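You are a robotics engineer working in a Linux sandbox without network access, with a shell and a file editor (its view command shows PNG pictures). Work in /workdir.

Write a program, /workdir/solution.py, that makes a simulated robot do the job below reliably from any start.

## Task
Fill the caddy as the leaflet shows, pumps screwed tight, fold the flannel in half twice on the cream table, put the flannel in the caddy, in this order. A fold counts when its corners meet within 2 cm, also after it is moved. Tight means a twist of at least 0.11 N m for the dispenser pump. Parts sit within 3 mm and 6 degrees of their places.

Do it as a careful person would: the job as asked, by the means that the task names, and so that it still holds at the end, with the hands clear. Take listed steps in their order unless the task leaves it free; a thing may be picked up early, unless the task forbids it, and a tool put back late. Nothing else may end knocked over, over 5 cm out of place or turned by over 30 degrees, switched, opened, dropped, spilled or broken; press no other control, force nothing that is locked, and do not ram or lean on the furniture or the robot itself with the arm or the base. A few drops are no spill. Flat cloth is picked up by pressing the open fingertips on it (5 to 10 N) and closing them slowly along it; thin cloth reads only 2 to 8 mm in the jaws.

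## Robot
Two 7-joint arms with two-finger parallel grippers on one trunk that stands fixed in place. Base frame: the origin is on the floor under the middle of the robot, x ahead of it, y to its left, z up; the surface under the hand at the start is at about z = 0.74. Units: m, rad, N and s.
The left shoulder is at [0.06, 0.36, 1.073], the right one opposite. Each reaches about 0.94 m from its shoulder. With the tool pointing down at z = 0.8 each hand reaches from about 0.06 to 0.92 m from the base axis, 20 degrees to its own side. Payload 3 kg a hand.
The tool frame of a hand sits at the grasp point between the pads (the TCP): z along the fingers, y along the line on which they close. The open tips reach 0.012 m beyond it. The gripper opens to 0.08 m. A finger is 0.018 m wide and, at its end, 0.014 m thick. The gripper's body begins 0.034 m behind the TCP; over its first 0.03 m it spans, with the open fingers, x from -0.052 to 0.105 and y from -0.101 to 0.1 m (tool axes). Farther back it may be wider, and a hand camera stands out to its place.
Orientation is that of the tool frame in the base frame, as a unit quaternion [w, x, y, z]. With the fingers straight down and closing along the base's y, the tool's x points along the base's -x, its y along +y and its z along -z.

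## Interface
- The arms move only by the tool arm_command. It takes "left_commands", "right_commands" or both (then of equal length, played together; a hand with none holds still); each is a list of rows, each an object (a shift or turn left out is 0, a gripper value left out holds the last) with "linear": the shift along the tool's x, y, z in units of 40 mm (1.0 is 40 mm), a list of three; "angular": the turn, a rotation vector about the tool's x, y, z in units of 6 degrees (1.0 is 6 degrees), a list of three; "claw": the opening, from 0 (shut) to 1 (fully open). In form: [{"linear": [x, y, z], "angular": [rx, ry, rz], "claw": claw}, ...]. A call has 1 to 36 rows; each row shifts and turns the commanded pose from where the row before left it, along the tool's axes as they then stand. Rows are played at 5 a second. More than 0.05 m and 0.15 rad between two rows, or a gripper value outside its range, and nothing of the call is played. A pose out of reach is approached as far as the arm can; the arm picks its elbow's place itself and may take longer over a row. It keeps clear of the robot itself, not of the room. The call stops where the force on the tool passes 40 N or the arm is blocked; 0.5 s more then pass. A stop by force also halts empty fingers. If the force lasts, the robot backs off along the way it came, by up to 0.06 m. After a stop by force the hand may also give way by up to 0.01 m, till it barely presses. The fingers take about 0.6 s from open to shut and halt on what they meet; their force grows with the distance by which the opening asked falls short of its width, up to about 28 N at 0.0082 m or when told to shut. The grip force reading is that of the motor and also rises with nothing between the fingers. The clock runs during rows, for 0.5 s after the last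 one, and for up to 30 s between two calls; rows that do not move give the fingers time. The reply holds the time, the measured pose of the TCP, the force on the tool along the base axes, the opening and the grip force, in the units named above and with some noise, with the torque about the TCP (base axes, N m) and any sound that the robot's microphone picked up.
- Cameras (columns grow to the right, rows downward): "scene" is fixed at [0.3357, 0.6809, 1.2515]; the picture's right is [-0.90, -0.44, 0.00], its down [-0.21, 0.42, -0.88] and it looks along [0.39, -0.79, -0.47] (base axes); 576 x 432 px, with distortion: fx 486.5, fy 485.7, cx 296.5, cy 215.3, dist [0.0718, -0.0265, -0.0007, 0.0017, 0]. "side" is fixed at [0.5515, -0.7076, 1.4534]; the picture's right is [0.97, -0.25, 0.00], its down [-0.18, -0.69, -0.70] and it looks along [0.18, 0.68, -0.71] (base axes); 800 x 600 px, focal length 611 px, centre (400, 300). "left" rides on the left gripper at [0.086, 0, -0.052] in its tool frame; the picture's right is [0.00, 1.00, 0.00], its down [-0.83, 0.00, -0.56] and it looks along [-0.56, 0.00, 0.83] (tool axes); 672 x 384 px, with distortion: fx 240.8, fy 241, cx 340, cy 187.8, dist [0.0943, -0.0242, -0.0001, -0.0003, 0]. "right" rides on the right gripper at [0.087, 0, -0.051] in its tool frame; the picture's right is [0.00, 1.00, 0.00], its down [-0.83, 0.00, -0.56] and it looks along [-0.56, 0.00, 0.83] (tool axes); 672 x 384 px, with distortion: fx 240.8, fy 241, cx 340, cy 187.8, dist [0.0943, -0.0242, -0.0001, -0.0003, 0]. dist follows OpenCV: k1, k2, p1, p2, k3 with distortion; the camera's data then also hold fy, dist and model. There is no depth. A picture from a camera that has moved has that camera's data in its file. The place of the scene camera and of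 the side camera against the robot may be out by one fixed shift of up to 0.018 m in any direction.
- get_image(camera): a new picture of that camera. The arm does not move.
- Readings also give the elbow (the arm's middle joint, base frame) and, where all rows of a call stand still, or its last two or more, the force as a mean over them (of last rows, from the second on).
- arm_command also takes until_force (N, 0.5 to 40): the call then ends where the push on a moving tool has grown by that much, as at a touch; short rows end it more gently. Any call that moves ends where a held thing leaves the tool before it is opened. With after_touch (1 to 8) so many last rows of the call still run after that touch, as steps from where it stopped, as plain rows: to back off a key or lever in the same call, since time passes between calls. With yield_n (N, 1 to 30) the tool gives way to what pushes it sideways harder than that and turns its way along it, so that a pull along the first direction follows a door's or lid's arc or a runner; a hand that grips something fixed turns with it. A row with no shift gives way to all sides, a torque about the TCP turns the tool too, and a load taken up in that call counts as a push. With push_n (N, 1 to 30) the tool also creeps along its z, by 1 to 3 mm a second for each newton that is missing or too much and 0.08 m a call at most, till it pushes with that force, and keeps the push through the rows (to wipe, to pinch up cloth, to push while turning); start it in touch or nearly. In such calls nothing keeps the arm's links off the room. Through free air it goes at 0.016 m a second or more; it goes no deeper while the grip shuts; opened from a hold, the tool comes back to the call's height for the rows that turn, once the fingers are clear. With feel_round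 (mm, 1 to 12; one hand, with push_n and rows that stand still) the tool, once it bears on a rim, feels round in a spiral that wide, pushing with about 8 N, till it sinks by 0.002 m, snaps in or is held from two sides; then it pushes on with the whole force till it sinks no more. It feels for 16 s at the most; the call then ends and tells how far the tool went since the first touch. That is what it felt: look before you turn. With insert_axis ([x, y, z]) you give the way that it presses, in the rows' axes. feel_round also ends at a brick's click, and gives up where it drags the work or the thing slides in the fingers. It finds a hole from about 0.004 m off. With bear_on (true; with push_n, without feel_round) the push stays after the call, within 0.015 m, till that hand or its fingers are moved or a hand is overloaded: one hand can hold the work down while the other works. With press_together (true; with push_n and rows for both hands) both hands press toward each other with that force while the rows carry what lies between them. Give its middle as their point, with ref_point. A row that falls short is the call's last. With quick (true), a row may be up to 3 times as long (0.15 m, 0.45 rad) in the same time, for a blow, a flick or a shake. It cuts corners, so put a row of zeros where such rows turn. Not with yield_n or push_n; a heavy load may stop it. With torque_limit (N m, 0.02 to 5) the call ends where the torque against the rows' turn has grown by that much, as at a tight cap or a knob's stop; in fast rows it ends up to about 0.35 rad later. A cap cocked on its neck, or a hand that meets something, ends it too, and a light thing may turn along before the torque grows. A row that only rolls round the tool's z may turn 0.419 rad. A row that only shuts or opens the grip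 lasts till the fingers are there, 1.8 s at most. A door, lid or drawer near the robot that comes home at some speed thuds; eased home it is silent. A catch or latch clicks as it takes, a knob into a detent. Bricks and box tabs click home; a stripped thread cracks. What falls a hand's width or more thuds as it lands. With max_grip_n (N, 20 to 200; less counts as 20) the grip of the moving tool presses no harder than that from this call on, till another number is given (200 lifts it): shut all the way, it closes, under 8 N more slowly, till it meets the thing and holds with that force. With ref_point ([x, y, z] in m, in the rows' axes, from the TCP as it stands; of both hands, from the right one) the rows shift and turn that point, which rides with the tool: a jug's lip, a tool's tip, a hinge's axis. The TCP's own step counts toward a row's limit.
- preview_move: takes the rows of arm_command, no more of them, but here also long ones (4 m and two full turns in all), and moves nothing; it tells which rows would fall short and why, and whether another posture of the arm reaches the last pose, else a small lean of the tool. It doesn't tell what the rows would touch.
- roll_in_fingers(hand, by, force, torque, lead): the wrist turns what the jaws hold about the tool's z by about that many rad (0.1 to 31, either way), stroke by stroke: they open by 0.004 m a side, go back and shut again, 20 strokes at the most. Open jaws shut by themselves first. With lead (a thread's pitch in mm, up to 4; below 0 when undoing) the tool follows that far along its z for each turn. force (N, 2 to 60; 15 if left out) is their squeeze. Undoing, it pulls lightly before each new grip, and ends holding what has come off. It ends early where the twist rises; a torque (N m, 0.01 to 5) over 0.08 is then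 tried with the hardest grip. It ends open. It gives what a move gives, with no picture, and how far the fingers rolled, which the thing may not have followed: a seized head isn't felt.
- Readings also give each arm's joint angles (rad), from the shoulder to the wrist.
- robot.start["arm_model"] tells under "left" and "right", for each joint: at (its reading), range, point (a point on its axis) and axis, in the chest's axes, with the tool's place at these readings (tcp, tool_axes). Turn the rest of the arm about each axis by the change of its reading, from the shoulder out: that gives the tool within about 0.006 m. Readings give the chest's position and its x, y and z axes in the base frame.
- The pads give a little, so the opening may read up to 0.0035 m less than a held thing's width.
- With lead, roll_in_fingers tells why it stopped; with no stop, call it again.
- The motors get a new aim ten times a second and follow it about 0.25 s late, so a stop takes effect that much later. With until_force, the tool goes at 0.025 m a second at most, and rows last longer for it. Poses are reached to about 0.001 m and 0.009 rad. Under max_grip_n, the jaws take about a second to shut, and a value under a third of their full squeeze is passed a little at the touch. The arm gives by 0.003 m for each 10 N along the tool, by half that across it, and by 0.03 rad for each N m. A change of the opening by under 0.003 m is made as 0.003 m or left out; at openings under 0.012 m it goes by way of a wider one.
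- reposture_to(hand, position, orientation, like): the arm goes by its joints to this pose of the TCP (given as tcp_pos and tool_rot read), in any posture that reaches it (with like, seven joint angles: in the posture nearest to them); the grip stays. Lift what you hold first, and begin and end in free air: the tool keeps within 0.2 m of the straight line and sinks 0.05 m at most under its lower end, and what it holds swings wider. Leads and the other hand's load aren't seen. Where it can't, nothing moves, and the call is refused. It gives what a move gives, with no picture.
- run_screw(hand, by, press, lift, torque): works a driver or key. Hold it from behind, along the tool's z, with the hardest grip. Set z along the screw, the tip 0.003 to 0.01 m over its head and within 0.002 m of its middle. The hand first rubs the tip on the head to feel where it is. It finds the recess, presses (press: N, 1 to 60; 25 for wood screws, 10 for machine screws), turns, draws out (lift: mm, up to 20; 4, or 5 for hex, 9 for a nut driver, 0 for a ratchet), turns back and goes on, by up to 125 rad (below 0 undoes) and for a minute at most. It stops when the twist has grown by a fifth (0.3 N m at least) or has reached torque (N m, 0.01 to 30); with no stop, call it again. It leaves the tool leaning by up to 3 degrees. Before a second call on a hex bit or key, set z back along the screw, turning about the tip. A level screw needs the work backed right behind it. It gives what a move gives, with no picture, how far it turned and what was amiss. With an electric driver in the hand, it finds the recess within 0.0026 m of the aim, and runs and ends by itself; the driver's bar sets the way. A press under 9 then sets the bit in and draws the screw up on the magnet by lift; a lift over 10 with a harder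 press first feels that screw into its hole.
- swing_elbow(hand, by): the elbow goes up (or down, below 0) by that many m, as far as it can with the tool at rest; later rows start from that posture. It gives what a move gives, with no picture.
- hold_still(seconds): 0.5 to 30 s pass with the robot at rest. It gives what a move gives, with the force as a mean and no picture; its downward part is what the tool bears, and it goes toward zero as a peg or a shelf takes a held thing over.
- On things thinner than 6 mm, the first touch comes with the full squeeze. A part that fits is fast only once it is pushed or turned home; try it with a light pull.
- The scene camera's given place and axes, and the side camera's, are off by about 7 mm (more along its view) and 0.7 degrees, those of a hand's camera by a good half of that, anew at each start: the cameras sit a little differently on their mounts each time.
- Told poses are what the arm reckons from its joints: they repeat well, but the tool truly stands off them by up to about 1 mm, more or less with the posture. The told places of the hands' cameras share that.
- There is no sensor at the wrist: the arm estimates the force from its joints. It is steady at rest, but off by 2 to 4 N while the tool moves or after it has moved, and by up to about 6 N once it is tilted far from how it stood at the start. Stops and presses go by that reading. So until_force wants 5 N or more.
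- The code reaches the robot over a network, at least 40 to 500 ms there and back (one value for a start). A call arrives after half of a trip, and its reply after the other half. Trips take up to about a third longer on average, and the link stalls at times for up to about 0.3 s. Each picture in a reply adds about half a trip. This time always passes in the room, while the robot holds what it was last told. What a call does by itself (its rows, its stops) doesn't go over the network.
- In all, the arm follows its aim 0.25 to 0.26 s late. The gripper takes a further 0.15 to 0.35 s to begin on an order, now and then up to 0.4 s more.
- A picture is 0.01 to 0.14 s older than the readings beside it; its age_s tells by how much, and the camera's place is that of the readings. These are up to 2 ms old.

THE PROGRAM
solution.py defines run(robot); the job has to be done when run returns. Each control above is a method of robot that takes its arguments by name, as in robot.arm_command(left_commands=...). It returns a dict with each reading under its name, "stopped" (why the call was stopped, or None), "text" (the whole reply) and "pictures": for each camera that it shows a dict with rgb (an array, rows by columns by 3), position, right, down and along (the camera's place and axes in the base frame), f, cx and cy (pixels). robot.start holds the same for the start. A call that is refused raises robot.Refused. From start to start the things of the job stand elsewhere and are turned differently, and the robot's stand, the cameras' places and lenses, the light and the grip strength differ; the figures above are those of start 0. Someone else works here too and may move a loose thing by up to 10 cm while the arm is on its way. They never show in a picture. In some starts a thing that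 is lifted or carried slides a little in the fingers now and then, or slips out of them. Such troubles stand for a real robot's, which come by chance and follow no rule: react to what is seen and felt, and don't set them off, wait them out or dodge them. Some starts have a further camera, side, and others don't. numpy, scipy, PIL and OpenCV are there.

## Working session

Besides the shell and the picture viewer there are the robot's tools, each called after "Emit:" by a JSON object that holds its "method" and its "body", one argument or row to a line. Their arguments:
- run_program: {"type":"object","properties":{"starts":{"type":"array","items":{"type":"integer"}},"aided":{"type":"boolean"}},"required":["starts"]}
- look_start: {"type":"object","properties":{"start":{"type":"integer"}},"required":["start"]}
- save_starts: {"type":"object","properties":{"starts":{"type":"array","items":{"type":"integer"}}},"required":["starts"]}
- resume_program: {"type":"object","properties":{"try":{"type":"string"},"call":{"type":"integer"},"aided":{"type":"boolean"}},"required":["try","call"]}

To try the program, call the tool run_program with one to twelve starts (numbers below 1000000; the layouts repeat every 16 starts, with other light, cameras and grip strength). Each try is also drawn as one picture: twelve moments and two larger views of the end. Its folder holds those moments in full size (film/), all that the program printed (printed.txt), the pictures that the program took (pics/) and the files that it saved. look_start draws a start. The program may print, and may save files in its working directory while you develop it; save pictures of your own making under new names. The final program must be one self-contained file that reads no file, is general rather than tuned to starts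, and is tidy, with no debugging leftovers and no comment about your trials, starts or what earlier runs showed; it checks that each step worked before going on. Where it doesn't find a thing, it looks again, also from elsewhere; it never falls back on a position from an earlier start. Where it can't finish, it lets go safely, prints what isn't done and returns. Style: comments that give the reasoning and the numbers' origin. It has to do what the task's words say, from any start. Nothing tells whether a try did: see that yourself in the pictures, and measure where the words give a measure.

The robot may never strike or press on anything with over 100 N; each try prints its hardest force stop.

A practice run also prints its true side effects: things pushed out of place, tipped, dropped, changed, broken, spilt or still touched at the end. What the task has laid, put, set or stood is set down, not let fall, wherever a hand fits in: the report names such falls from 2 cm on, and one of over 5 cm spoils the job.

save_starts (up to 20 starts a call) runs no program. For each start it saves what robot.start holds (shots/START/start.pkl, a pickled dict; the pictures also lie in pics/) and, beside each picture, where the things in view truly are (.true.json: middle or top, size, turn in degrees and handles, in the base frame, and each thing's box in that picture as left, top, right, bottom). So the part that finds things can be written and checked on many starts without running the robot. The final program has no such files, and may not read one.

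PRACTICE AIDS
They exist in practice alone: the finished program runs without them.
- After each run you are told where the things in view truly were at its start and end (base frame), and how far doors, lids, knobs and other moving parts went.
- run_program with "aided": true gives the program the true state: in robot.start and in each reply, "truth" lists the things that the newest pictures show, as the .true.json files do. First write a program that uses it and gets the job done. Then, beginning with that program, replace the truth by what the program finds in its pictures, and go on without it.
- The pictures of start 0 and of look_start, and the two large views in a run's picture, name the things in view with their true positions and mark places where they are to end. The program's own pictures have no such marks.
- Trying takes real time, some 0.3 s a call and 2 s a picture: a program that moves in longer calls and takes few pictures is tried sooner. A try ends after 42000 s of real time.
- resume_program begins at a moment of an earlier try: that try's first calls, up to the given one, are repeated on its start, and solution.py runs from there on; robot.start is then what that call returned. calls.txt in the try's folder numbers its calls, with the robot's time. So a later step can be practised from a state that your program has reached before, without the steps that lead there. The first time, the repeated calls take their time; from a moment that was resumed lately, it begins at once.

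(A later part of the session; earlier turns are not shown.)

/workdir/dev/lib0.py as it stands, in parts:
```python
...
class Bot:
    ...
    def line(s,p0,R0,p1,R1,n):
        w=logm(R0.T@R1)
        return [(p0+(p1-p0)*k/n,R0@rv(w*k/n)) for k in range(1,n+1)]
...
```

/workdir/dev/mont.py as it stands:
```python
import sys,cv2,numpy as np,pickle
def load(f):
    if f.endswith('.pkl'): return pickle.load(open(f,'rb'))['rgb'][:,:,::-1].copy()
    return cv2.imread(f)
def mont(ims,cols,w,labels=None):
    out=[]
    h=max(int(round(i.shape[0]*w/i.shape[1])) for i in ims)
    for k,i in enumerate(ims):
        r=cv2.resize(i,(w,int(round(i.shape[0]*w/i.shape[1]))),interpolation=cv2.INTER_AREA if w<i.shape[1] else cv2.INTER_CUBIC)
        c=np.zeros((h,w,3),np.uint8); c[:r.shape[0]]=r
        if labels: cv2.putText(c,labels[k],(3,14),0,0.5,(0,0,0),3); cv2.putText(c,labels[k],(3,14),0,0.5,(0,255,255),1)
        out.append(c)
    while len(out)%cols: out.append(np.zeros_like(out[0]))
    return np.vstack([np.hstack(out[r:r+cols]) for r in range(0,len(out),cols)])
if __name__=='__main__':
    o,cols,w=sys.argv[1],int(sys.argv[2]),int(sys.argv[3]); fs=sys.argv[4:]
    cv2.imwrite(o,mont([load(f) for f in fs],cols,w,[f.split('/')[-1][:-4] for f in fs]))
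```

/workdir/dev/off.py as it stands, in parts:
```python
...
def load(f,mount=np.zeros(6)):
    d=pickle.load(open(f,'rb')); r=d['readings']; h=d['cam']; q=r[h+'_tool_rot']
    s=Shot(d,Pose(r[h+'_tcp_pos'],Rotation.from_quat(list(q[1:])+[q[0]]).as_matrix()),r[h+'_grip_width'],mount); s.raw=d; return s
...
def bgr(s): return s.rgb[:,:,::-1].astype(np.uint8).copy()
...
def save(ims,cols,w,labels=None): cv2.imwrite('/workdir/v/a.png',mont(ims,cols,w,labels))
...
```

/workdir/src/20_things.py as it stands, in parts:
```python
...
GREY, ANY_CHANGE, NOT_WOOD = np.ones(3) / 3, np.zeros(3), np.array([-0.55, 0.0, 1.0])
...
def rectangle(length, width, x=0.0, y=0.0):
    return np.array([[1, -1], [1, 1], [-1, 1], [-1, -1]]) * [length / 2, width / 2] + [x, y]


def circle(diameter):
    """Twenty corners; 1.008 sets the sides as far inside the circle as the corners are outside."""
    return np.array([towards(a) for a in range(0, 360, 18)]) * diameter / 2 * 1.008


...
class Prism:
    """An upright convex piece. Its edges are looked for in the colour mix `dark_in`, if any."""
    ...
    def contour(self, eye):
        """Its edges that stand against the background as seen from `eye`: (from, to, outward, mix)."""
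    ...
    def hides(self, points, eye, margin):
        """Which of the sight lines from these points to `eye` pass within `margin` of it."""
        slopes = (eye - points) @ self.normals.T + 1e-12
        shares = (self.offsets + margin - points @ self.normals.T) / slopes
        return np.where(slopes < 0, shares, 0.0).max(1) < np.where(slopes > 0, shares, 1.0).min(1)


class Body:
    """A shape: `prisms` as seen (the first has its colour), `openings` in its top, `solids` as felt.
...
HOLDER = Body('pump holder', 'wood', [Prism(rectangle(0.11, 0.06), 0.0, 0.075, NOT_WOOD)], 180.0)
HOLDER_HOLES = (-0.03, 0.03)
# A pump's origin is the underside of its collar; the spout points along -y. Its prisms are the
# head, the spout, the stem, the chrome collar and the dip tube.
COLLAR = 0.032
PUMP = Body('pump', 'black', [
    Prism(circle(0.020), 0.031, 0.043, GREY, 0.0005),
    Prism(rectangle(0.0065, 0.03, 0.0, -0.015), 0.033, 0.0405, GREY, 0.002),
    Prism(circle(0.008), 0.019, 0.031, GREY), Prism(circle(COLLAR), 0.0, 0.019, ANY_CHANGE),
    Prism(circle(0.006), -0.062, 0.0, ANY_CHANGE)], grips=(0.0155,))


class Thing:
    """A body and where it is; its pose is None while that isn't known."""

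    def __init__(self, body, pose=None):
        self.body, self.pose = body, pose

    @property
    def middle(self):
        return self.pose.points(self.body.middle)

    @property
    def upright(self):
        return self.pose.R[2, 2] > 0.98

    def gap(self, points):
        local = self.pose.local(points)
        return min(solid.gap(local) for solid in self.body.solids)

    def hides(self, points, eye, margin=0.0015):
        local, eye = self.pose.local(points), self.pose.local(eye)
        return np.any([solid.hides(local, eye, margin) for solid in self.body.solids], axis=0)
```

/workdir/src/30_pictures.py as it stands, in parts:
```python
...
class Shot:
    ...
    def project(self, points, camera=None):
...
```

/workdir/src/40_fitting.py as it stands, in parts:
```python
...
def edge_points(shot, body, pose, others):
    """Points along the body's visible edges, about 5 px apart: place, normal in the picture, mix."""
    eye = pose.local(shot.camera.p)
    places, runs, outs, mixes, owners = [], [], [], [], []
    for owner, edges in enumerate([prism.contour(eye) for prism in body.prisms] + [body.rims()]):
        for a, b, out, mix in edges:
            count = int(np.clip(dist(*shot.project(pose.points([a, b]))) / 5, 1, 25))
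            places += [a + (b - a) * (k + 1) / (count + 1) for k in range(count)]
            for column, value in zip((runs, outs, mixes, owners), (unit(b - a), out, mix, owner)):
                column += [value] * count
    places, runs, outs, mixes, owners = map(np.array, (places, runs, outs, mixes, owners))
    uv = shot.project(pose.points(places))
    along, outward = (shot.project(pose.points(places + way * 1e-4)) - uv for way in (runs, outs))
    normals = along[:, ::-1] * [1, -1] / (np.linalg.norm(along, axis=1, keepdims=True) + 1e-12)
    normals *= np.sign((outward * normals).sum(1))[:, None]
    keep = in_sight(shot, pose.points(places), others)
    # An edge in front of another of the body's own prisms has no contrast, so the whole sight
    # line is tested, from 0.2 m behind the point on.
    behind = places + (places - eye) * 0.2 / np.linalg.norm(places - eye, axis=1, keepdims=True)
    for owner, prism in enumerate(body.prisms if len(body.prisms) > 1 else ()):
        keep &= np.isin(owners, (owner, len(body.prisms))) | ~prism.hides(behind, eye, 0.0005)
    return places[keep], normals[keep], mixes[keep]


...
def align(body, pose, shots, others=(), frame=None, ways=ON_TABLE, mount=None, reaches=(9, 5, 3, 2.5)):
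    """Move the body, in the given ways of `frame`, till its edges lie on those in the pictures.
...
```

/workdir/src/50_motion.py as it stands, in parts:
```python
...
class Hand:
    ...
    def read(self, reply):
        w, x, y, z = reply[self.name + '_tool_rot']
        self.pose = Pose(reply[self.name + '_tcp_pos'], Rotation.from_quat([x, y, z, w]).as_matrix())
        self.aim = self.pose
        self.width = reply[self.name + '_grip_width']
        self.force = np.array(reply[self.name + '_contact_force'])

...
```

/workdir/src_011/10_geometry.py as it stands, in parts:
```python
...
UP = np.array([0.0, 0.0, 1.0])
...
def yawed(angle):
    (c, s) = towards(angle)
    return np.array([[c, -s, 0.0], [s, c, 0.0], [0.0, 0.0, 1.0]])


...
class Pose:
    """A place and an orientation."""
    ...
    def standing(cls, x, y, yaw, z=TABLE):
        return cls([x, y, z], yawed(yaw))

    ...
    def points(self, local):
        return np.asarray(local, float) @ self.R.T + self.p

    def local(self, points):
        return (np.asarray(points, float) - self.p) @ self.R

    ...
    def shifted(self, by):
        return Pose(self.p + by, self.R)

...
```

```bash
cd /workdir; grep -v "^#" runs/014_start12/log.txt | cut -c1-260 | head -40
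```

```text
start 210.9 [0.6695, -0.2006, 0.8596] [-0.8, -0.5, -0.2] [0.11, -0.31, -0.14] 0.0304 [0.045, 0.534, 0.222, 1.915, -0.175, 0.702, 0.344] [0.664, -0.205, 0.834] -57.0 1 None None stopped in row 17 (right hand): the force on the tool changed by as much as was ask
0 228.7 [0.669, -0.2011, 0.8595] [-1.1, -0.7, 0.4] [-0.07, -0.29, -0.2] 0.0477 [0.4, 0.531, -0.152, 1.909, 0.117, 0.71, 0.648] [0.674, -0.194, 0.833] 160.0 10 2.601 3 None
1 247.1 [0.6708, -0.2007, 0.8611] [-1.7, -0.6, -0.4] [0.22, -0.39, -0.07] 0.0474 [0.468, 0.536, -0.223, 1.906, 0.168, 0.714, 1.105] [0.673, -0.207, 0.831] -3.0 0 2.601 3 None
2 264.8 [0.6718, -0.1994, 0.861] [-1.9, -0.1, 0.1] [0.07, -0.51, 0.0] 0.0474 [0.532, 0.552, -0.291, 1.894, 0.229, 0.731, 1.557] [0.671, -0.194, 0.829] -153.0 0 2.601 2 None
3 281.7 [0.6719, -0.1987, 0.8604] [-1.3, -0.8, 0.8] [0.17, -0.34, -0.15] 0.0474 [0.595, 0.569, -0.363, 1.881, 0.295, 0.75, 2.007] [0.681, -0.204, 0.828] 58.0 0 2.601 2 None
4 307.4 [0.6723, -0.2002, 0.8587] [-1.0, -0.1, 0.6] [-0.02, -0.42, 0.01] 0.0474 [0.494, 0.55, -0.251, 1.897, 0.206, 0.716, 1.518] [0.664, -0.2, 0.827] -91.0 0 2.601 3 None
5 324.5 [0.6716, -0.2008, 0.8575] [-1.9, -0.3, 0.0] [0.01, -0.28, -0.1] 0.0474 [0.649, 0.578, -0.415, 1.901, 0.333, 0.721, 1.929] [0.679, -0.197, 0.826] 120.0 0 2.601 2 None
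6 350.2 [0.6718, -0.2002, 0.856] [-0.1, -0.2, 0.4] [0.05, -0.27, -0.19] 0.0474 [0.536, 0.56, -0.297, 1.897, 0.23, 0.714, 1.456] [0.669, -0.207, 0.824] -29.0 0 2.601 3 None
7 367.9 [0.6716, -0.2005, 0.8546] [-1.3, -0.5, -0.1] [0.19, -0.17, -0.14] 0.047 [0.6, 0.576, -0.367, 1.89, 0.298, 0.73, 1.904] [0.672, -0.194, 0.823] -178.0 0 2.601 2 None
8 393.9 [0.6722, -0.2005, 0.8536] [-0.7, -1.0, 0.6] [-0.03, -0.07, -0.21] 0.0464 [0.274, 0.545, -0.019, 1.895, -0.002, 0.705, 0.269] [0.678, -0.205, 0.822] 57.0 0 2.129 3 the twist at the wrist rose to the torque asked for
time: 393.9
left_tcp_pos: [0.5004, 0.36, 1.0302]
left_tool_rot: [-0.001, 0.0, 1.0, 0.0]
left_contact_force: [0.4, -1.0, 2.2]
left_mean force: [0.35, -0.99, 2.16]
left_moment: [0.03, 0.18, -0.16]
left_grip_width: 0.08
left_gripper_force: 0.0
left_joint angles: [0.045, -0.271, -0.044, 2.478, -0.016, 0.934, 0.012]
left_elbow: [0.0549, 0.364, 1.4]
right_tcp_pos: [0.6722, -0.2005, 0.8536]
right_tool_rot: [0.0, 0.005, 1.0, -0.005]
right_contact_force: [-0.7, -1.0, 0.6]
right_mean force: [-0.58, -0.94, 0.53]
right_moment: [-0.03, -0.07, -0.21]
right_grip_width: 0.0464
right_gripper_force: 0.0
right_joint angles: [0.274, 0.545, -0.019, 1.895, -0.002, 0.705, 0.269]
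right_elbow: [0.286, -0.2979, 1.3011]
chest position: [-0.0001, 0.0001, 1.0729]
chest axes: [[1.0, 0.0, 0.0], [0.0, 1.0, 0.0], [0.0, 0.0, 1.0]]
fingers rolled: 2.129
strokes: 3
stopped: the twist at the wrist rose to the torque asked for
```

```bash
cd /workdir && grep -E "^#(84|90|98|99|104|85|91|75|89|94|80) shot|shot 0(2[0-9])" runs/013_start12/log.txt | tr '\n' ' '; echo; grep " shot " runs/013_start3/log.txt | sed -n 17,26p | tr '\n' ' '; cat > /tmp/v.py <<'E'
from off import *
ims=[];L=[]
for r,ks in (('013_start12',(23,24,26,27)),('013_start3',(21,22,24,25))):
    for k in ks:
        s=load(f'runs/{r}/shot_{k:03d}.pkl'); ims.append(cv2.resize(bgr(s)[130:,200:480],None,fx=2,fy=2,interpolation=cv2.INTER_CUBIC)); L.append(r[4:]+' '+str(k))
save(ims,4,450,L)
E
./py /tmp/v.py
```

```text
#61 shot 020 right #66 shot 021 right #72 shot 022 right #74 shot 023 right #81 shot 024 right #83 shot 025 right #85 shot 026 right #90 shot 027 right #97 shot 028 right #99 shot 029 right #104 shot 030 right 
#51 shot 017 right #58 shot 018 right #60 shot 019 right #62 shot 020 right #67 shot 021 right #73 shot 022 right #75 shot 023 right #80 shot 024 right #87 shot 025 right #89 shot 026 right 
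```

View /workdir/v/a.png

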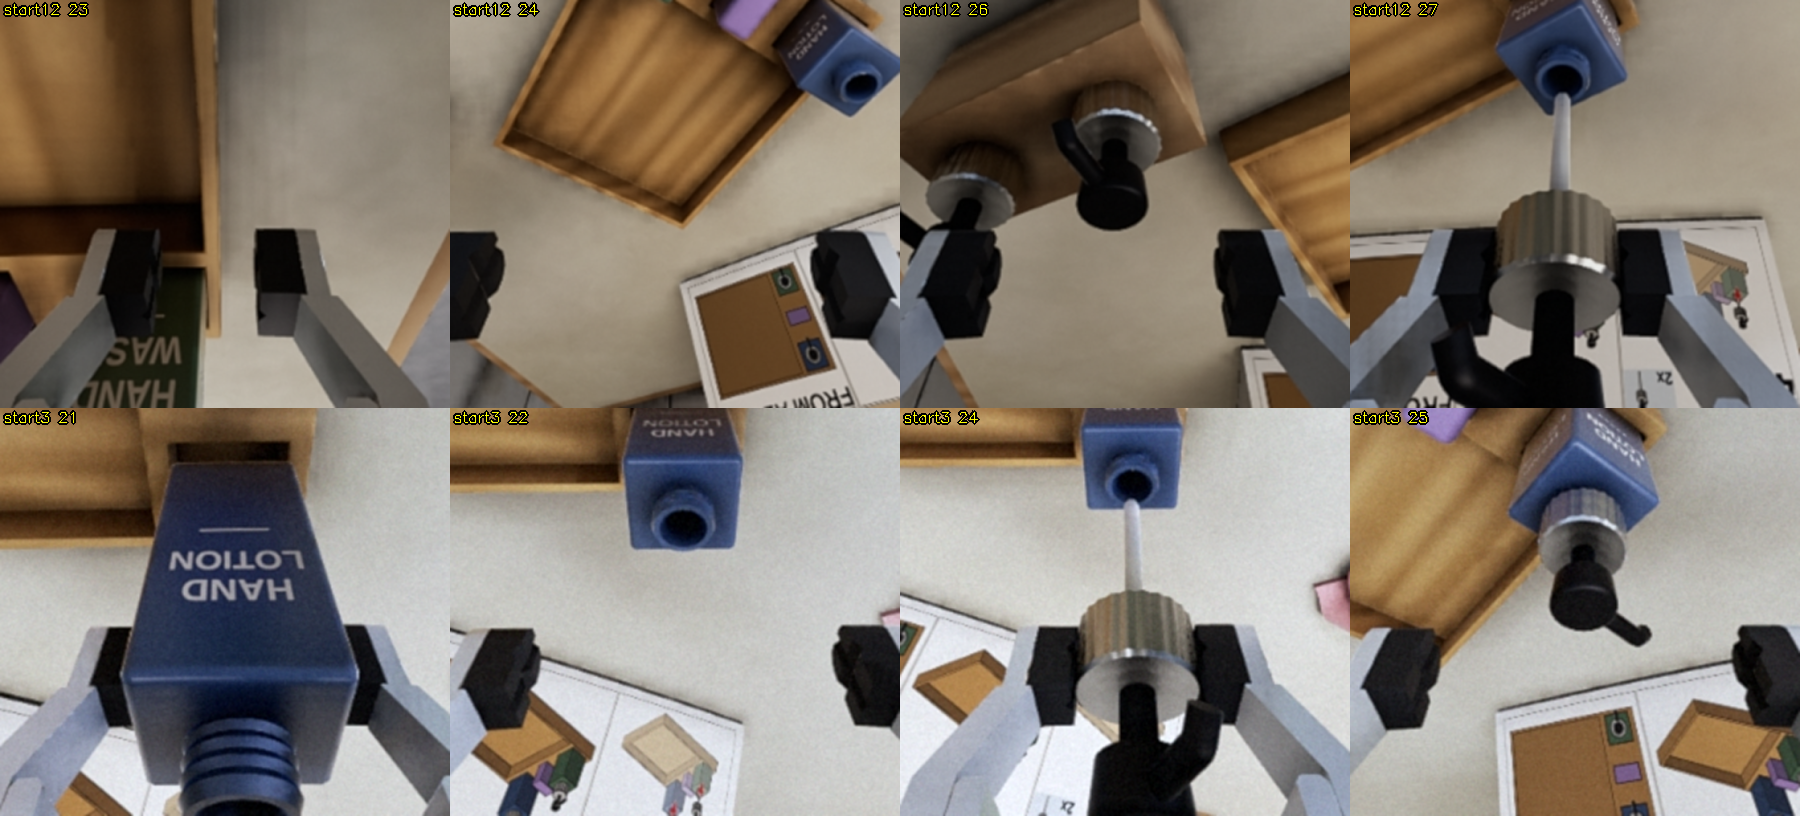

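```bash
cd /workdir && cat > dev/pumpfit.py <<'E'
from off import *
def shots(r,ks):
    m=pickle.load(open(f'runs/{r}/mounts.pkl','rb'))['right']; return {k:load(f'runs/{r}/shot_{k:03d}.pkl',m) for k in ks}
A=shots('013_start12',(9,10,26,29,27,30)); B=shots('013_start3',(9,10,23,26,24,27))
def pp(c,yaw,e): return Pose.standing(*(np.array(c)-yawed(yaw)[:2,:2]@[0,-0.007]+e),yaw,0.815)
a=[pp((0.688,-0.47),-65,(0.0004,-0.0007)),pp((0.714,-0.524),-65,(0.0004,-0.0007))]; b=[pp((0.674,-0.45),-122,(-0.0007,0.0004)),pp((0.642,-0.501),-122,(-0.0007,0.0004))]
def inhand(s,twist): return Pose.standing(*s.hand.xy,twist,s.hand.p[2]-0.0155)
C=[(A[26],a[0]),(A[29],a[1]),(B[23],b[0]),(B[26],b[1]),(A[9],a[1]),(A[10],a[1]),(B[9],b[0]),(B[10],b[1]),(A[27],inhand(A[27],-57)),(B[24],inhand(B[24],-81))]
def wire(s,body,pose,sc=6):
    uv=s.project(pose.points(body.corners[body.corners[:,2]>=0])); c=(uv.min(0)+uv.max(0))/2; r=np.ptp(uv,axis=0).max()/2+10; sc=360/(2*r)
    M=np.array([[sc,0,-(c[0]-r)*sc],[0,sc,-(c[1]-r)*sc]]); im=cv2.warpAffine((255*(bgr(s)/255)**0.6).astype(np.uint8),M,(360,360),flags=cv2.INTER_CUBIC)
    for p in body.prisms:
        for a_,b_,_,_ in p.contour(pose.local(s.camera.p)):
            u=s.project(pose.points([a_,b_]))*sc+M[:,2]; cv2.line(im,*[tuple(np.round(x*4).astype(int)) for x in u],(0,0,255),1,cv2.LINE_AA,2)
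    return im
if __name__=='__main__': save([wire(s,PUMP,p) for s,p in C],5,360)
E
./py dev/pumpfit.py
```

```text
(no output)
```

View /workdir/v/a.png

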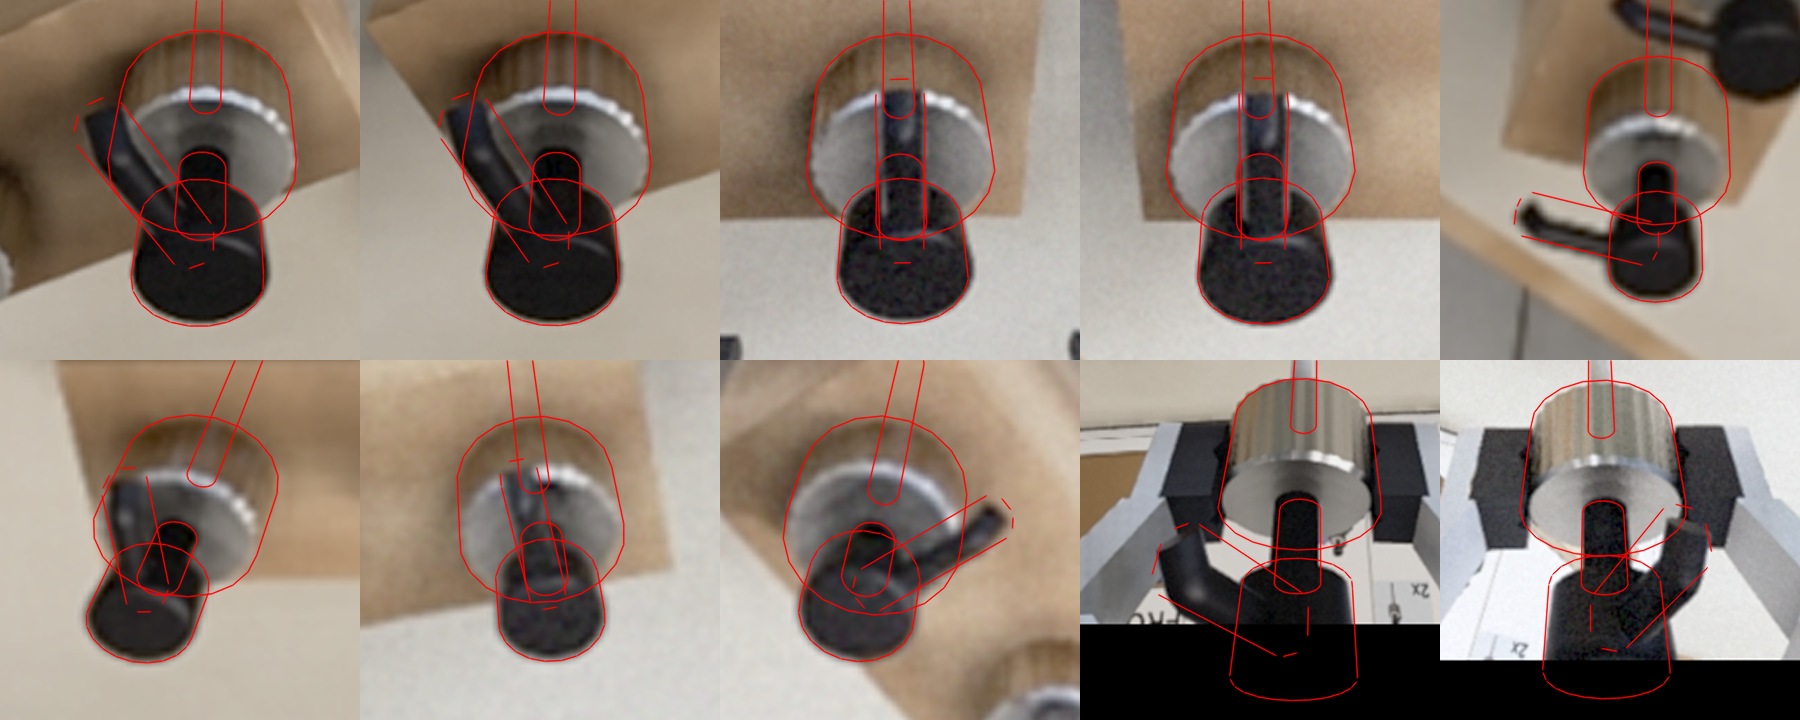

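```bash
cd /workdir && python3 - <<'E'
def sub(f,a,b):
    s=open(f).read(); assert a in s,(f,a); open(f,'w').write(s.replace(a,b))
f='src/40_fitting.py'
s=open(f).read(); i=s.index("    # An edge in front of another"); j=s.index("    return places[keep]")
s=s[:i]+"""    # The body's own prisms hide an edge too. In front of one of its own colour it has no contrast,
    # so there the whole sight line is tested, from 0.2 m behind the point on.
    behind = places + (places - eye) * 0.2 / np.linalg.norm(places - eye, axis=1, keepdims=True)
    for owner, prism in enumerate(body.prisms if len(body.prisms) > 1 else ()):
        same = True if prism.dark_in is None else (mixes == prism.dark_in).all(1, keepdims=True)
        keep &= np.isin(owners, (owner, len(body.prisms))) | ~prism.hides(np.where(same, behind, places), eye, 0.0005)
"""+s[j:]
open(f,'w').write(s)
f='src/20_things.py'
s=open(f).read(); i=s.index("# A pump's origin"); j=s.index("class Thing:")
s=s[:i]+"""# A pump's origin is the underside of its collar; the spout points along -y. Its prisms are the
# head, the spout, its nozzle, the stem, the chrome collar and the dip tube.
COLLAR, TUBE = 0.031, 0.062
PUMP = Body('pump', 'black', [
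    Prism(circle(0.0195), 0.031, 0.0425, GREY, 0.0005),
    Prism(rectangle(0.0058, 0.025, 0.0, -0.0125), 0.0345, 0.0402, GREY, 0.0025),
    Prism(rectangle(0.005, 0.007, 0.0, -0.0255), 0.0325, 0.0385, GREY, 0.002),
    Prism(circle(0.008), 0.018, 0.031, GREY), Prism(circle(COLLAR), 0.0, 0.018, ANY_CHANGE),
    Prism(circle(0.0055), -TUBE, 0.0, ANY_CHANGE)], grips=(0.015,))


"""+s[j:]
open(f,'w').write(s)
E
cat > /tmp/v.py <<'E'
from pumpfit import *
H={id(a[0]):Pose.standing(0.707,-0.494,-65),id(b[0]):Pose.standing(0.664,-0.479,-122)}; H[id(a[1])]=H[id(a[0])]; H[id(b[1])]=H[id(b[0])]
ims=[]
for s,p in C:
    oth=[Thing(HOLDER,H[id(p)])] if id(p) in H else []
    out=[]
    for dy in (-10,0,10):
        f,q=align(PUMP,Pose.standing(*p.xy+[0.001,-0.001],p.yaw+dy,p.p[2]),[s],oth); out.append('%s %.1f q%.2f'%((f.p-p.p)[:2]*1000,f.yaw-p.yaw,q))
    print(*out,sep=' | '); ims.append(wire(s,PUMP,f))
    if not oth:
        for dz in (-0.004,0,0.004):
            f,q=align(PUMP,p.shifted(UP*dz),[s],ways=(2,)); print('  z',(f.p-p.p)*1000,q)
save(ims,5,360)
E
./py /tmp/v.py
```

```text
[0.39 0.43] 1.6 q0.74 | [0.4  0.43] 1.6 q0.74 | [0.4  0.43] 1.6 q0.77
[0.59 0.13] 1.8 q0.72 | [0.59 0.13] 1.8 q0.72 | [0.59 0.13] 1.8 q0.72
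[0.59 0.05] -0.6 q0.87 | [0.59 0.05] -0.6 q0.87 | [0.57 0.02] 0.6 q0.84
[ 1.42 -0.53] -0.7 q0.86 | [ 1.42 -0.52] -0.7 q0.86 | [ 1.39 -0.45] 3.0 q0.89
[ 0.28 -1.03] 6.1 q0.94 | [ 0.3  -1.04] 6.0 q0.97 | [ 0.28 -1.03] 6.2 q0.94
[ 0.72 -0.22] -19.2 q0.90 | [ 0.68 -0.26] 0.1 q0.87 | [ 0.67 -0.34] -0.1 q0.86
[ 0.42 -0.42] -10.7 q0.90 | [ 0.51 -0.44] 0.3 q0.97 | [ 0.51 -0.45] 0.2 q0.97
[0.78 0.36] -1.3 q0.93 | [0.78 0.36] -1.3 q0.93 | [0.79 0.36] -1.3 q0.93
[-0.8  -0.63] -8.2 q0.71 | [-0.79 -0.62] 10.6 q0.75 | [-0.79 -0.62] 10.6 q0.75
  z [ 0.    0.   -0.33] 0.4875
  z [ 0.    0.   -0.33] 0.4875
  z [ 0.    0.   -0.33] 0.4875
[0.44 0.36] -8.2 q0.78 | [0.45 0.36] -8.2 q0.78 | [0.5  0.35] 10.2 q0.75
  z [0.   0.   0.76] 0.7323943661971831
  z [0.   0.   1.54] 0.6619718309859155
  z [0.   0.   1.54] 0.6619718309859155
```

View /workdir/v/a.png

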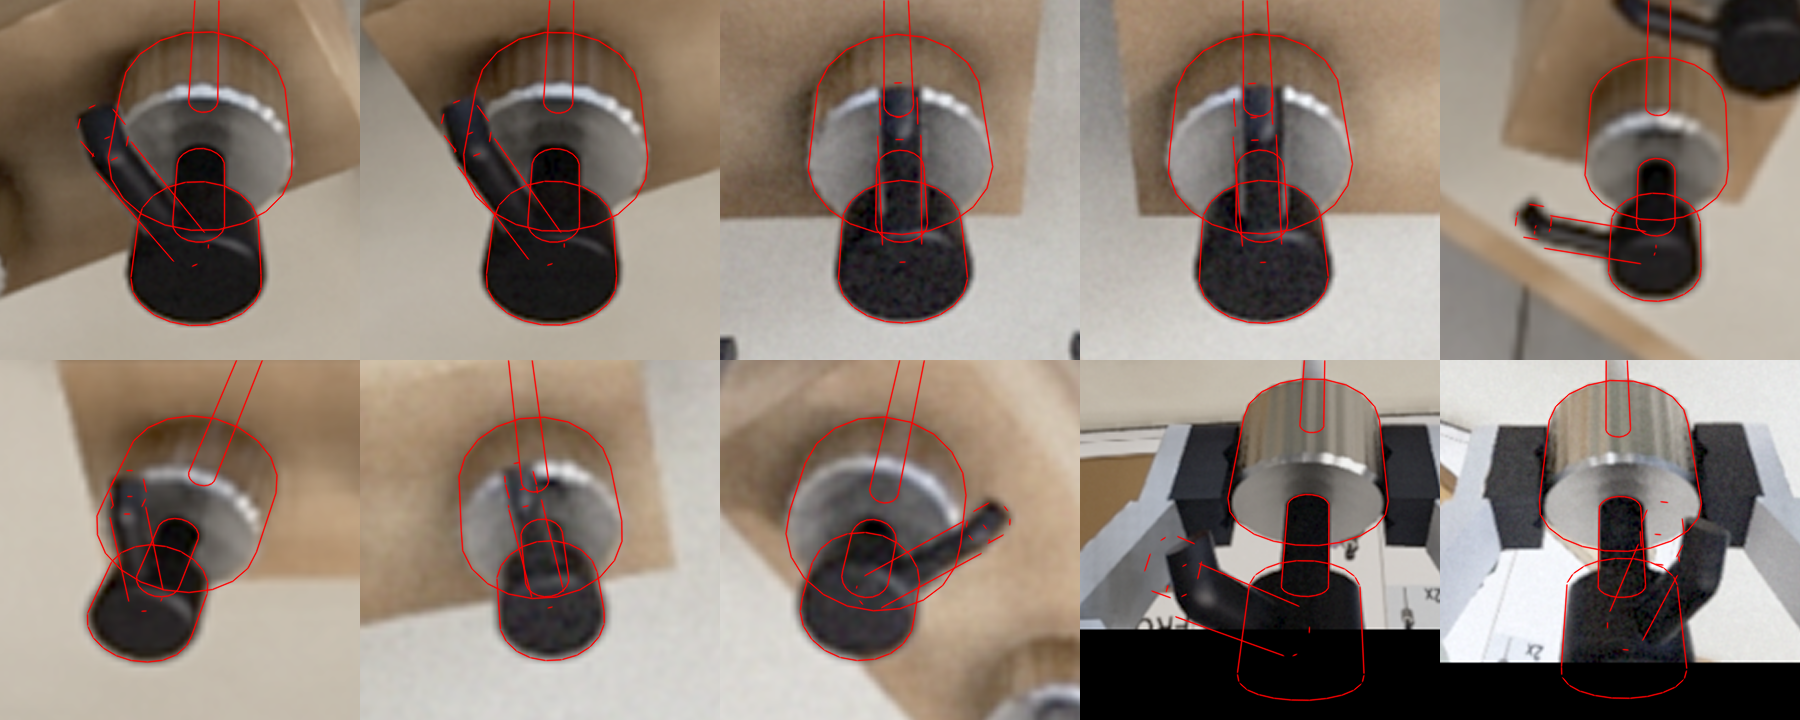

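```bash
cd /workdir && grep -l -i -E "left the tool|slip|thud|sound" runs/*/log.txt runs/*/rows.txt runs/*/printed.txt 2>/dev/null | tr '\n' ' '; echo; grep -i -E "left the tool|slip|thud" runs/*/rows.txt | sed 's/ j=\[[^]]*\]//g' | cut -c1-330 | head -30; grep -i -h -E "left the tool|slip|thud" runs/00[0-7]*/log.txt | cut -c1-250 | head
```

```text
runs/006_start14/log.txt runs/007_start1/log.txt runs/007_start4/log.txt runs/007_start8/log.txt runs/007_start9/log.txt runs/009_start37/log.txt runs/010_start16/log.txt runs/011_start16/log.txt runs/011_start32/log.txt runs/008_start4/rows.txt runs/008_start8/rows.txt runs/009_start37/rows.txt runs/010_start16/rows.txt runs/011_start16/rows.txt runs/011_start32/rows.txt runs/005_start7/printed.txt 
runs/008_start4/rows.txt:#32 t=60.4 arm_ l2 p=[0.643, 0.2391, 0.7832] F=[0.2, -0.5, -0.8] w=0.0 g=13.6 r2 p=[0.6643, 0.0184, 0.7842] F=[-1.1, 1.3, -0.4] w=0.0 g=16.6 left joints allow a turn about the tool's z of: [2.967, -3.84] right joints allow a turn about the tool's z of: [3.491, -2.967] stopped in row 2 (right hand): the h
runs/008_start8/rows.txt:#15 t=35.6 arm_ l8 p=[0.6238, 0.2175, 0.7578] F=[2.7, -1.7, 4.5] w=0.0034 g=16.1 r8 p=[0.6681, 0.0012, 0.7574] F=[-0.5, 1.5, 1.8] w=0.0118 g=0.1 left joints allow a turn about the tool's z of: [3.316, -3.84] right joints allow a turn about the tool's z of: [3.665, -2.967] stopped in row 5 (right hand): t
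runs/009_start37/rows.txt:#46 t=89.2 arm_ l6 p=[0.6377, 0.2168, 0.7555] F=[0.2, -0.9, 0.8] w=0.0078 g=0.3 r6 p=[0.6911, 0.0237, 0.759] F=[0.9, 1.1, 2.7] w=0.0109 g=0.1 stopped in row 5 (right hand): the held thing left the tool; the commanded pose is now the measured one
runs/010_start16/rows.txt:#20 t=39.4 arm_ l8 p=[0.7063, 0.3715, 0.7559] F=[0.6, 1.5, 2.4] w=0.0134 g=0.8 stopped in row 4 (left hand): the held thing left the tool; the commanded pose is now the measured one
runs/011_start16/rows.txt:#20 t=38.3 arm_ l8 p=[0.707, 0.3715, 0.7565] F=[0.0, 1.1, 2.9] w=0.012 g=0.4 stopped in row 4 (left hand): the held thing left the tool; the commanded pose is now the measured one
runs/011_start32/rows.txt:#20 t=38.1 arm_ l8 p=[0.7064, 0.3717, 0.7566] F=[-0.1, -0.5, 2.0] w=0.0138 g=0.6 stopped in row 4 (left hand): the held thing left the tool; the commanded pose is now the measured one
STOPPED stopped in row 3 (left hand): the held thing left the tool; the commanded pose is now the 
STOPPED stopped in row 3 (left hand): the held thing left the tool; the commanded pose is now the 
 t=84.8 left p=[0.5662, 0.2125, 0.7563] q=[0.002, 0.464, 0.886, 0.002] F=[2.0, 0.5, 0.9] M=[-0.16, 0.16, 0.15] w=0.013 g=1.2 j=[0.394, 0.553, -0.093, 2.258, 0.143, 0.33, -0.784] stop=stopped in row 2 (left hand): the held thing left the tool; the com
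 t=84.8 right p=[0.6121, 0.0001, 0.7566] q=[0.001, -0.679, 0.734, 0.001] F=[-0.2, -0.3, 1.8] M=[0.05, 0.01, -0.01] w=0.0141 g=2.7 j=[0.311, 0.834, 0.283, 1.723, -0.354, 0.634, -0.7] stop=stopped in row 2 (left hand): the held thing left the tool; the
STOPPED stopped in row 2 (right hand): the held thing left the tool; the commanded pose is now the
 t=85.7 left p=[0.5651, 0.2124, 0.803] q=[0.001, 0.464, 0.886, 0.001] F=[1.5, -0.3, -0.8] M=[-0.06, 0.2, 0.08] w=0.0125 g=0.0 j=[0.412, 0.429, -0.115, 2.295, 0.113, 0.419, -0.761] stop=stopped in row 2 (right hand): the held thing left the tool; the 
 t=85.7 right p=[0.6119, -0.0009, 0.8032] q=[0.001, -0.679, 0.734, 0.001] F=[0.5, 1.0, -0.3] M=[-0.21, 0.08, 0.05] w=0.0125 g=0.1 j=[0.286, 0.737, 0.314, 1.761, -0.326, 0.695, -0.716] stop=stopped in row 2 (right hand): the held thing left the tool; 
STOPPED stopped in row 3 (left hand): the held thing left the tool; the commanded pose is now the 
STOPPED stopped in row 10 (left hand): the held thing left the tool; the commanded pose is now the
STOPPED stopped in row 5 (right hand): the held thing left the tool; the commanded pose is now the
```

```bash
cd /workdir && for f in runs/006_start14 runs/007_start1 runs/007_start4 runs/007_start8 runs/007_start9; do echo == $f; grep -n -B3 -A4 "STOPPED.*held thing" $f/log.txt | sed 's/ j=\[[^]]*\]//g; s/ q=\[[^]]*\]//; s/ M=\[[^]]*\]//' | cut -c1-170 | head -14; done; grep -B1 -A1 -i "left the tool" runs/005_start7/printed.txt | cut -c1-300; grep -B2 -A1 "^#32 " runs/008_start4/rows.txt | sed 's/ j=\[[^]]*\]//g' | cut -c1-200
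```

```text
== runs/006_start14
3-kite cloth [[0.702, 0.16, 0.747], [0.828, 0.15, 0.76], [0.632, 0.192, 0.743], [0.614, 0.332, 0.743]] open 0.44 top 0.775
4-edge 0.1411523999087511 97.32640666016955
5- t=31.7 left p=[0.6287, 0.3155, 0.7572] F=[-0.9, 2.3, 9.6] w=0.004 g=5.6 stop=None
6:STOPPED stopped in row 3 (left hand): the held thing left the tool; the commanded pose is now the 
7-hang cloth [[0.702, 0.16, 0.747], [0.828, 0.149, 0.76], [0.632, 0.191, 0.743], [0.605, 0.337, 0.743]] open 0.44 top 0.775
8-kite cloth [[0.702, 0.165, 0.75], [0.825, 0.153, 0.761], [0.63, 0.2, 0.743], [0.623, 0.354, 0.743]] open 0.45 top 0.774
9-edge 0.15415900881881667 92.60256220249981
10- t=48.6 left p=[0.637, 0.3355, 0.7584] F=[-0.4, 0.0, 10.0] w=0.0089 g=31.1 stop=None
== runs/007_start1
26-edge 0.13678084661238216 -48.8534804536021
27- t=128.2 left p=[0.6707, 0.1089, 0.7559] F=[0.7, 1.2, 8.1] w=0.0014 g=3.4 stop=None
28- t=128.2 right p=[0.5886, 0.0381, 0.7562] F=[-0.2, -0.4, 2.6] w=0.0015 g=1.4 stop=None
29:STOPPED stopped in row 3 (left hand): the held thing left the tool; the commanded pose is now the 
30-hang2 cloth [[0.813, -0.043, 0.753], [0.562, 0.037, 0.748], [0.649, 0.121, 0.748], [0.867, 0.217, 0.743]] open 0.73 top 0.773
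31-half cloth [[0.813, -0.043, 0.753], [0.562, 0.037, 0.748], [0.649, 0.121, 0.748], [0.867, 0.217, 0.743]] open 0.73 top 0.773
32-SHORT time: 139.1
33-left_tcp_pos: [0.8844, 0.1277, 0.8305]
== runs/007_start4
26- t=78.1 right p=[0.6117, 0.0006, 0.7558] F=[-0.9, -0.2, 1.9] w=0.04 g=0.0 stop=None
27- t=84.8 left p=[0.5662, 0.2125, 0.7563] F=[2.0, 0.5, 0.9] w=0.013 g=1.2 stop=stopped in row 2 (left hand): the held thing left the tool; the commanded pose is now the 
28- t=84.8 right p=[0.6121, 0.0001, 0.7566] F=[-0.2, -0.3, 1.8] w=0.0141 g=2.7 stop=stopped in row 2 (left hand): the held thing left the tool; the commanded pose is now 
29:STOPPED stopped in row 2 (right hand): the held thing left the tool; the commanded pose is now the
30-hang1 cloth [[0.539, 0.242, 0.743], [0.701, 0.302, 0.743], [0.833, 0.102, 0.743], [0.59, -0.025, 0.743]] open 0.75 top 0.774
31- t=85.7 left p=[0.5651, 0.2124, 0.803] F=[1.5, -0.3, -0.8] w=0.0125 g=0.0 stop=stopped in row 2 (right hand): the held thing left the tool; the commanded pose is now t
32- t=85.7 right p=[0.6119, -0.0009, 0.8032] F=[0.5, 1.0, -0.3] w=0.0125 g=0.1 stop=stopped in row 2 (right hand): the held thing left the tool; the commanded pose is now
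33- t=90.7 left p=[0.8099, 0.1928, 0.7704] F=[2.3, 0.9, -1.2] w=0.0125 g=0.0 stop=None
--
36-edge 0.27182715096178306 10.813877513624949
37- t=106.7 left p=[0.558, 0.2198, 0.7555] F=[0.4, 0.4, 7.3] w=0.0035 g=4.3 stop=None
38- t=106.7 right p=[0.599, 0.0028, 0.756] F=[-1.0, 0.0, 4.7] w=0.0 g=16.6 stop=None
39:STOPPED stopped in row 3 (left hand): the held thing left the tool; the commanded pose is now the 
40-hang2 cloth [[0.531, 0.238, 0.742], [0.698, 0.303, 0.743], [0.829, 0.085, 0.743], [0.583, -0.027, 0.743]] open 0.77 top 0.772
== runs/007_start8
27- t=105.7 left p=[0.6587, 0.2407, 0.7564] F=[1.6, 0.7, 6.8] w=0.0031 g=10.5 stop=None
28- t=105.7 right p=[0.6252, -0.0032, 0.7561] F=[0.3, 1.7, 4.6] w=0.0 g=1.8 stop=None
29-hang2 cloth [[0.723, 0.093, 0.743], [0.516, 0.205, 0.794], [0.596, 0.215, 1.007], [0.546, 0.191, 0.765]] open 0.22 top 1.021
30:STOPPED stopped in row 10 (left hand): the held thing left the tool; the commanded pose is now the
31-half cloth [[0.721, 0.095, 0.743], [0.525, 0.209, 0.771], [0.772, 0.246, 0.746], [0.535, 0.166, 0.753]] open 0.37 top 0.784
32-SHORT time: 115.0
33-left_tcp_pos: [0.5972, 0.2875, 0.8615]
34-left_tool_rot: [0.071, 0.279, 0.928, 0.236]
== runs/007_start9
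1-{'bring': 'A2', 'side': 1, 'edge': 1, 'arc': 1, 'lean': 15, 'op2': 0.05, 'd2': 0.04, 'roll2': 9, 'dz2': 0.001, 'carry': 'straddle'}
2:STOPPED stopped in row 5 (right hand): the held thing left the tool; the commanded pose is now the
3-SHORT time: 60.7
4-left_tcp_pos: [0.7642, 0.1576, 0.9597]
5-left_tool_rot: [-0.175, 0.039, 0.98, -0.089]
6-left_contact_force: [-2.0, 1.5, 0.7]
 t=3.2 left p=[0.7068, 0.3736, 0.7556] q=[0.001, 0.423, 0.906, 0.001] F=[-0.4, 0.0, 2.8] M=[-0.02, 0.19, 0.06] w=0.04 g=0.1 j=[-0.038, 0.778, 0.019, 1.789, -0.026, 0.571, -0.878] stop=None
 t=5.5 left p=[0.7072, 0.3725, 0.7562] q=[0.0, 0.425, 0.905, -0.003] F=[-0.8, -0.2, 1.6] M=[0.0, -0.04, 0.0] w=0.0095 g=2.1 j=[-0.044, 0.778, 0.024, 1.784, -0.023, 0.579, -0.885] stop=stopped in row 3 (left hand): the held thing left the tool; the commanded pose is now the measured one
stale? cloth [[0.749, 0.172, 0.873], [0.83, 0.118, 0.761], [0.805, 0.111, 0.883], [0.767, 0.113, 1.103]] open 0.15 top 1.12
#30 t=57.2 arm_ l3 p=[0.6308, 0.2378, 0.7558] F=[-1.1, -1.0, 3.9] w=0.0322 g=0.1 r3 p=[0.6521, 0.0171, 0.7582] F=[-1.6, -1.1, 9.3] w=0.032 g=0.3 left joints allow a turn about the tool's z of: [2.967,
#31 t=59.2 arm_ l7 p=[0.6432, 0.239, 0.7563] F=[-2.1, -0.4, 4.4] w=0.0 g=14.0 r7 p=[0.6642, 0.0198, 0.7582] F=[-3.9, 0.5, 8.4] w=0.0046 g=3.5 left joints allow a turn about the tool's z of: [2.967, -3
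#32 t=60.4 arm_ l2 p=[0.643, 0.2391, 0.7832] F=[0.2, -0.5, -0.8] w=0.0 g=13.6 r2 p=[0.6643, 0.0184, 0.7842] F=[-1.1, 1.3, -0.4] w=0.0 g=16.6 left joints allow a turn about the tool's z of: [2.967, -3.
#35 t=61.6 arm_ l1 p=[0.6434, 0.2388, 0.7659] F=[-0.2, -0.9, -0.4] w=0.0 g=13.4 r1 p=[0.664, 0.0185, 0.7659] F=[-0.6, 0.3, -2.2] w=0.0 g=16.7 left joints allow a turn about the tool's z of: [2.967, -3
```

```bash
cd /workdir && sed -n 1,40p runs/007_start9/log.txt | cut -c1-200 | grep -v -E "^left|^chest|elbow|moment|joint"; sed -n 14,34p runs/007_start9/calls.txt | tr '\n' ';'; grep -n -A32 "^def rigid\|^def fill" runs/007_start9/solution.py | head -50
```

```text
{'bring': 'A2', 'side': 1, 'edge': 1, 'arc': 1, 'lean': 15, 'op2': 0.05, 'd2': 0.04, 'roll2': 9, 'dz2': 0.001, 'carry': 'straddle'}
STOPPED stopped in row 5 (right hand): the held thing left the tool; the commanded pose is now the
SHORT time: 60.7
T 60.7
down t=64.0 left p=[0.8461, 0.3008, 0.7562] q=[0.033, 0.089, 0.995, 0.002] F=[-1.3, 2.9, 4.6] M=[-0.35, -0.24, 0.04] w=0.04 g=0.1 j=[0.038, 1.208, 0.065, 0.974, -0.079, 0.895, -0.072] stop=None
pinch t=71.0 left p=[0.8466, 0.3004, 0.7563] q=[0.034, 0.09, 0.995, 0.002] F=[0.0, 1.5, 3.2] M=[-0.25, -0.4, -0.09] w=0.0054 g=5.4 j=[0.04, 1.208, 0.065, 0.972, -0.08, 0.894, -0.072] stop=None
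brought cloth [[0.678, -0.016, 0.756], [0.798, 0.149, 0.743], [0.747, 0.127, 0.745], [0.735, 0.22, 0.743]] open 0.34 top 0.795
spread [0.73002946 0.2006275 ] -104.39037679907749 [0.68251724 0.00348319] 76.94642370093486
 t=85.2 left p=[0.7316, 0.2008, 0.7581] q=[0.0, 0.791, 0.612, 0.004] F=[-0.3, 4.1, 7.9] M=[-0.61, -0.25, 0.0] w=0.04 g=0.0 j=[-0.037, 0.915, 0.311, 1.571, -0.386, 0.714, -1.37] stop=None
 t=85.2 right p=[0.6838, 0.0044, 0.7575] q=[0.003, -0.623, 0.783, 0.0] F=[-1.3, -1.8, 6.5] M=[0.13, 0.22, 0.13] w=0.0403 g=0.7 j=[0.347, 0.99, 0.23, 1.396, -0.272, 0.78, -0.674] stop=None
 t=88.6 left p=[0.7327, 0.2005, 0.7597] q=[0.001, 0.791, 0.612, 0.005] F=[0.4, 2.4, 11.2] M=[-0.25, -0.18, -0.05] w=0.0072 g=15.1 j=[-0.035, 0.911, 0.309, 1.571, -0.387, 0.712, -1.368] stop=None
 t=88.6 right p=[0.6842, 0.0044, 0.7575] q=[0.003, -0.622, 0.783, 0.001] F=[-1.1, -1.2, 5.9] M=[0.05, 0.03, 0.11] w=0.0043 g=22.6 j=[0.347, 0.993, 0.23, 1.391, -0.271, 0.785, -0.674] stop=None
hang1 cloth [[0.579, -0.029, 1.024], [0.614, 0.002, 0.774], [0.592, 0.269, 0.819], [0.585, 0.209, 1.007]] open 0.18 top 1.029
 t=91.7 left p=[0.5805, 0.1932, 1.0246] q=[-0.004, 0.707, 0.707, -0.001] F=[-1.0, 1.0, -0.4] M=[-0.24, -0.28, -0.11] w=0.0065 g=13.4 j=[-0.164, 0.056, 0.48, 2.131, -0.033, 0.97, -1.236] stop=None
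 t=91.7 right p=[0.5792, -0.0225, 1.0265] q=[0.001, 0.707, -0.707, 0.001] F=[-0.6, -0.6, 0.2] M=[0.01, -0.08, 0.01] w=0.004 g=22.6 j=[0.208, 0.272, 0.401, 1.85, -0.124, 1.042, -0.913] stop=None
 t=95.3 left p=[0.8096, 0.1926, 0.77] q=[0.226, 0.679, 0.681, 0.157] F=[-1.3, 1.3, -0.3] M=[-0.26, -0.29, -0.17] w=0.0065 g=12.8 j=[0.126, 0.99, 0.045, 1.56, -0.536, 0.04, -0.895] stop=None
 t=95.3 right p=[0.8101, -0.0235, 0.7701] q=[-0.224, 0.681, -0.68, 0.156] F=[0.1, -1.6, 1.0] M=[0.0, 0.2, 0.16] w=0.004 g=23.4 j=[0.379, 1.14, 0.03, 1.234, -0.548, 0.26, -0.693] stop=None
spread cloth [[0.835, -0.037, 0.778], [0.601, 0.003, 0.754], [0.628, 0.277, 0.743], [0.887, 0.206, 0.743]] open 0.88 top 0.778
edge 0.2753270782178898 -5.627765902803335
 t=108.5 left p=[0.6409, 0.2625, 0.7564] q=[0.004, 0.742, 0.671, 0.003] F=[0.4, 1.9, 1.8] M=[-0.28, -0.22, -0.09] w=0.0104 g=0.7 j=[-0.058, 0.672, 0.204, 2.03, -0.29, 0.456, -1.306] stop=stopped in ro
 t=108.5 right p=[0.618, 0.0163, 0.7568] q=[0.002, -0.67, 0.743, -0.004] F=[-0.2, -0.5, 1.7] M=[-0.04, 0.0, 0.15] w=0.0108 g=0.7 j=[0.377, 0.857, 0.237, 1.662, -0.307, 0.653, -0.688] stop=stopped in r
hang2 cloth [[0.836, -0.036, 0.777], [0.596, 0.006, 0.754], [0.627, 0.276, 0.743], [0.887, 0.209, 0.743]] open 0.9 top 0.777
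half cloth [[0.836, -0.036, 0.777], [0.596, 0.006, 0.754], [0.627, 0.276, 0.743], [0.887, 0.209, 0.743]] open 0.9 top 0.777
SHORT time: 120.4
14 24.2 s arm_command;15 25.9 s arm_command;16 26.3 s get_image;17 28.4 s arm_command;18 30.1 s arm_command;19 33.5 s arm_command;20 36.9 s arm_command;21 38.8 s arm_command;22 39.2 s get_image;23 43.8 s arm_command;24 45.5 s arm_command;25 47.1 s arm_command;26 50.3 s arm_command;27 50.7 s get_image;28 53.2 s arm_command;29 53.6 s get_image;30 57.2 s arm_command;31 57.6 s get_image;32 60.7 s arm_command;33 61.0 s get_image;34 64.0 s arm_command;
```

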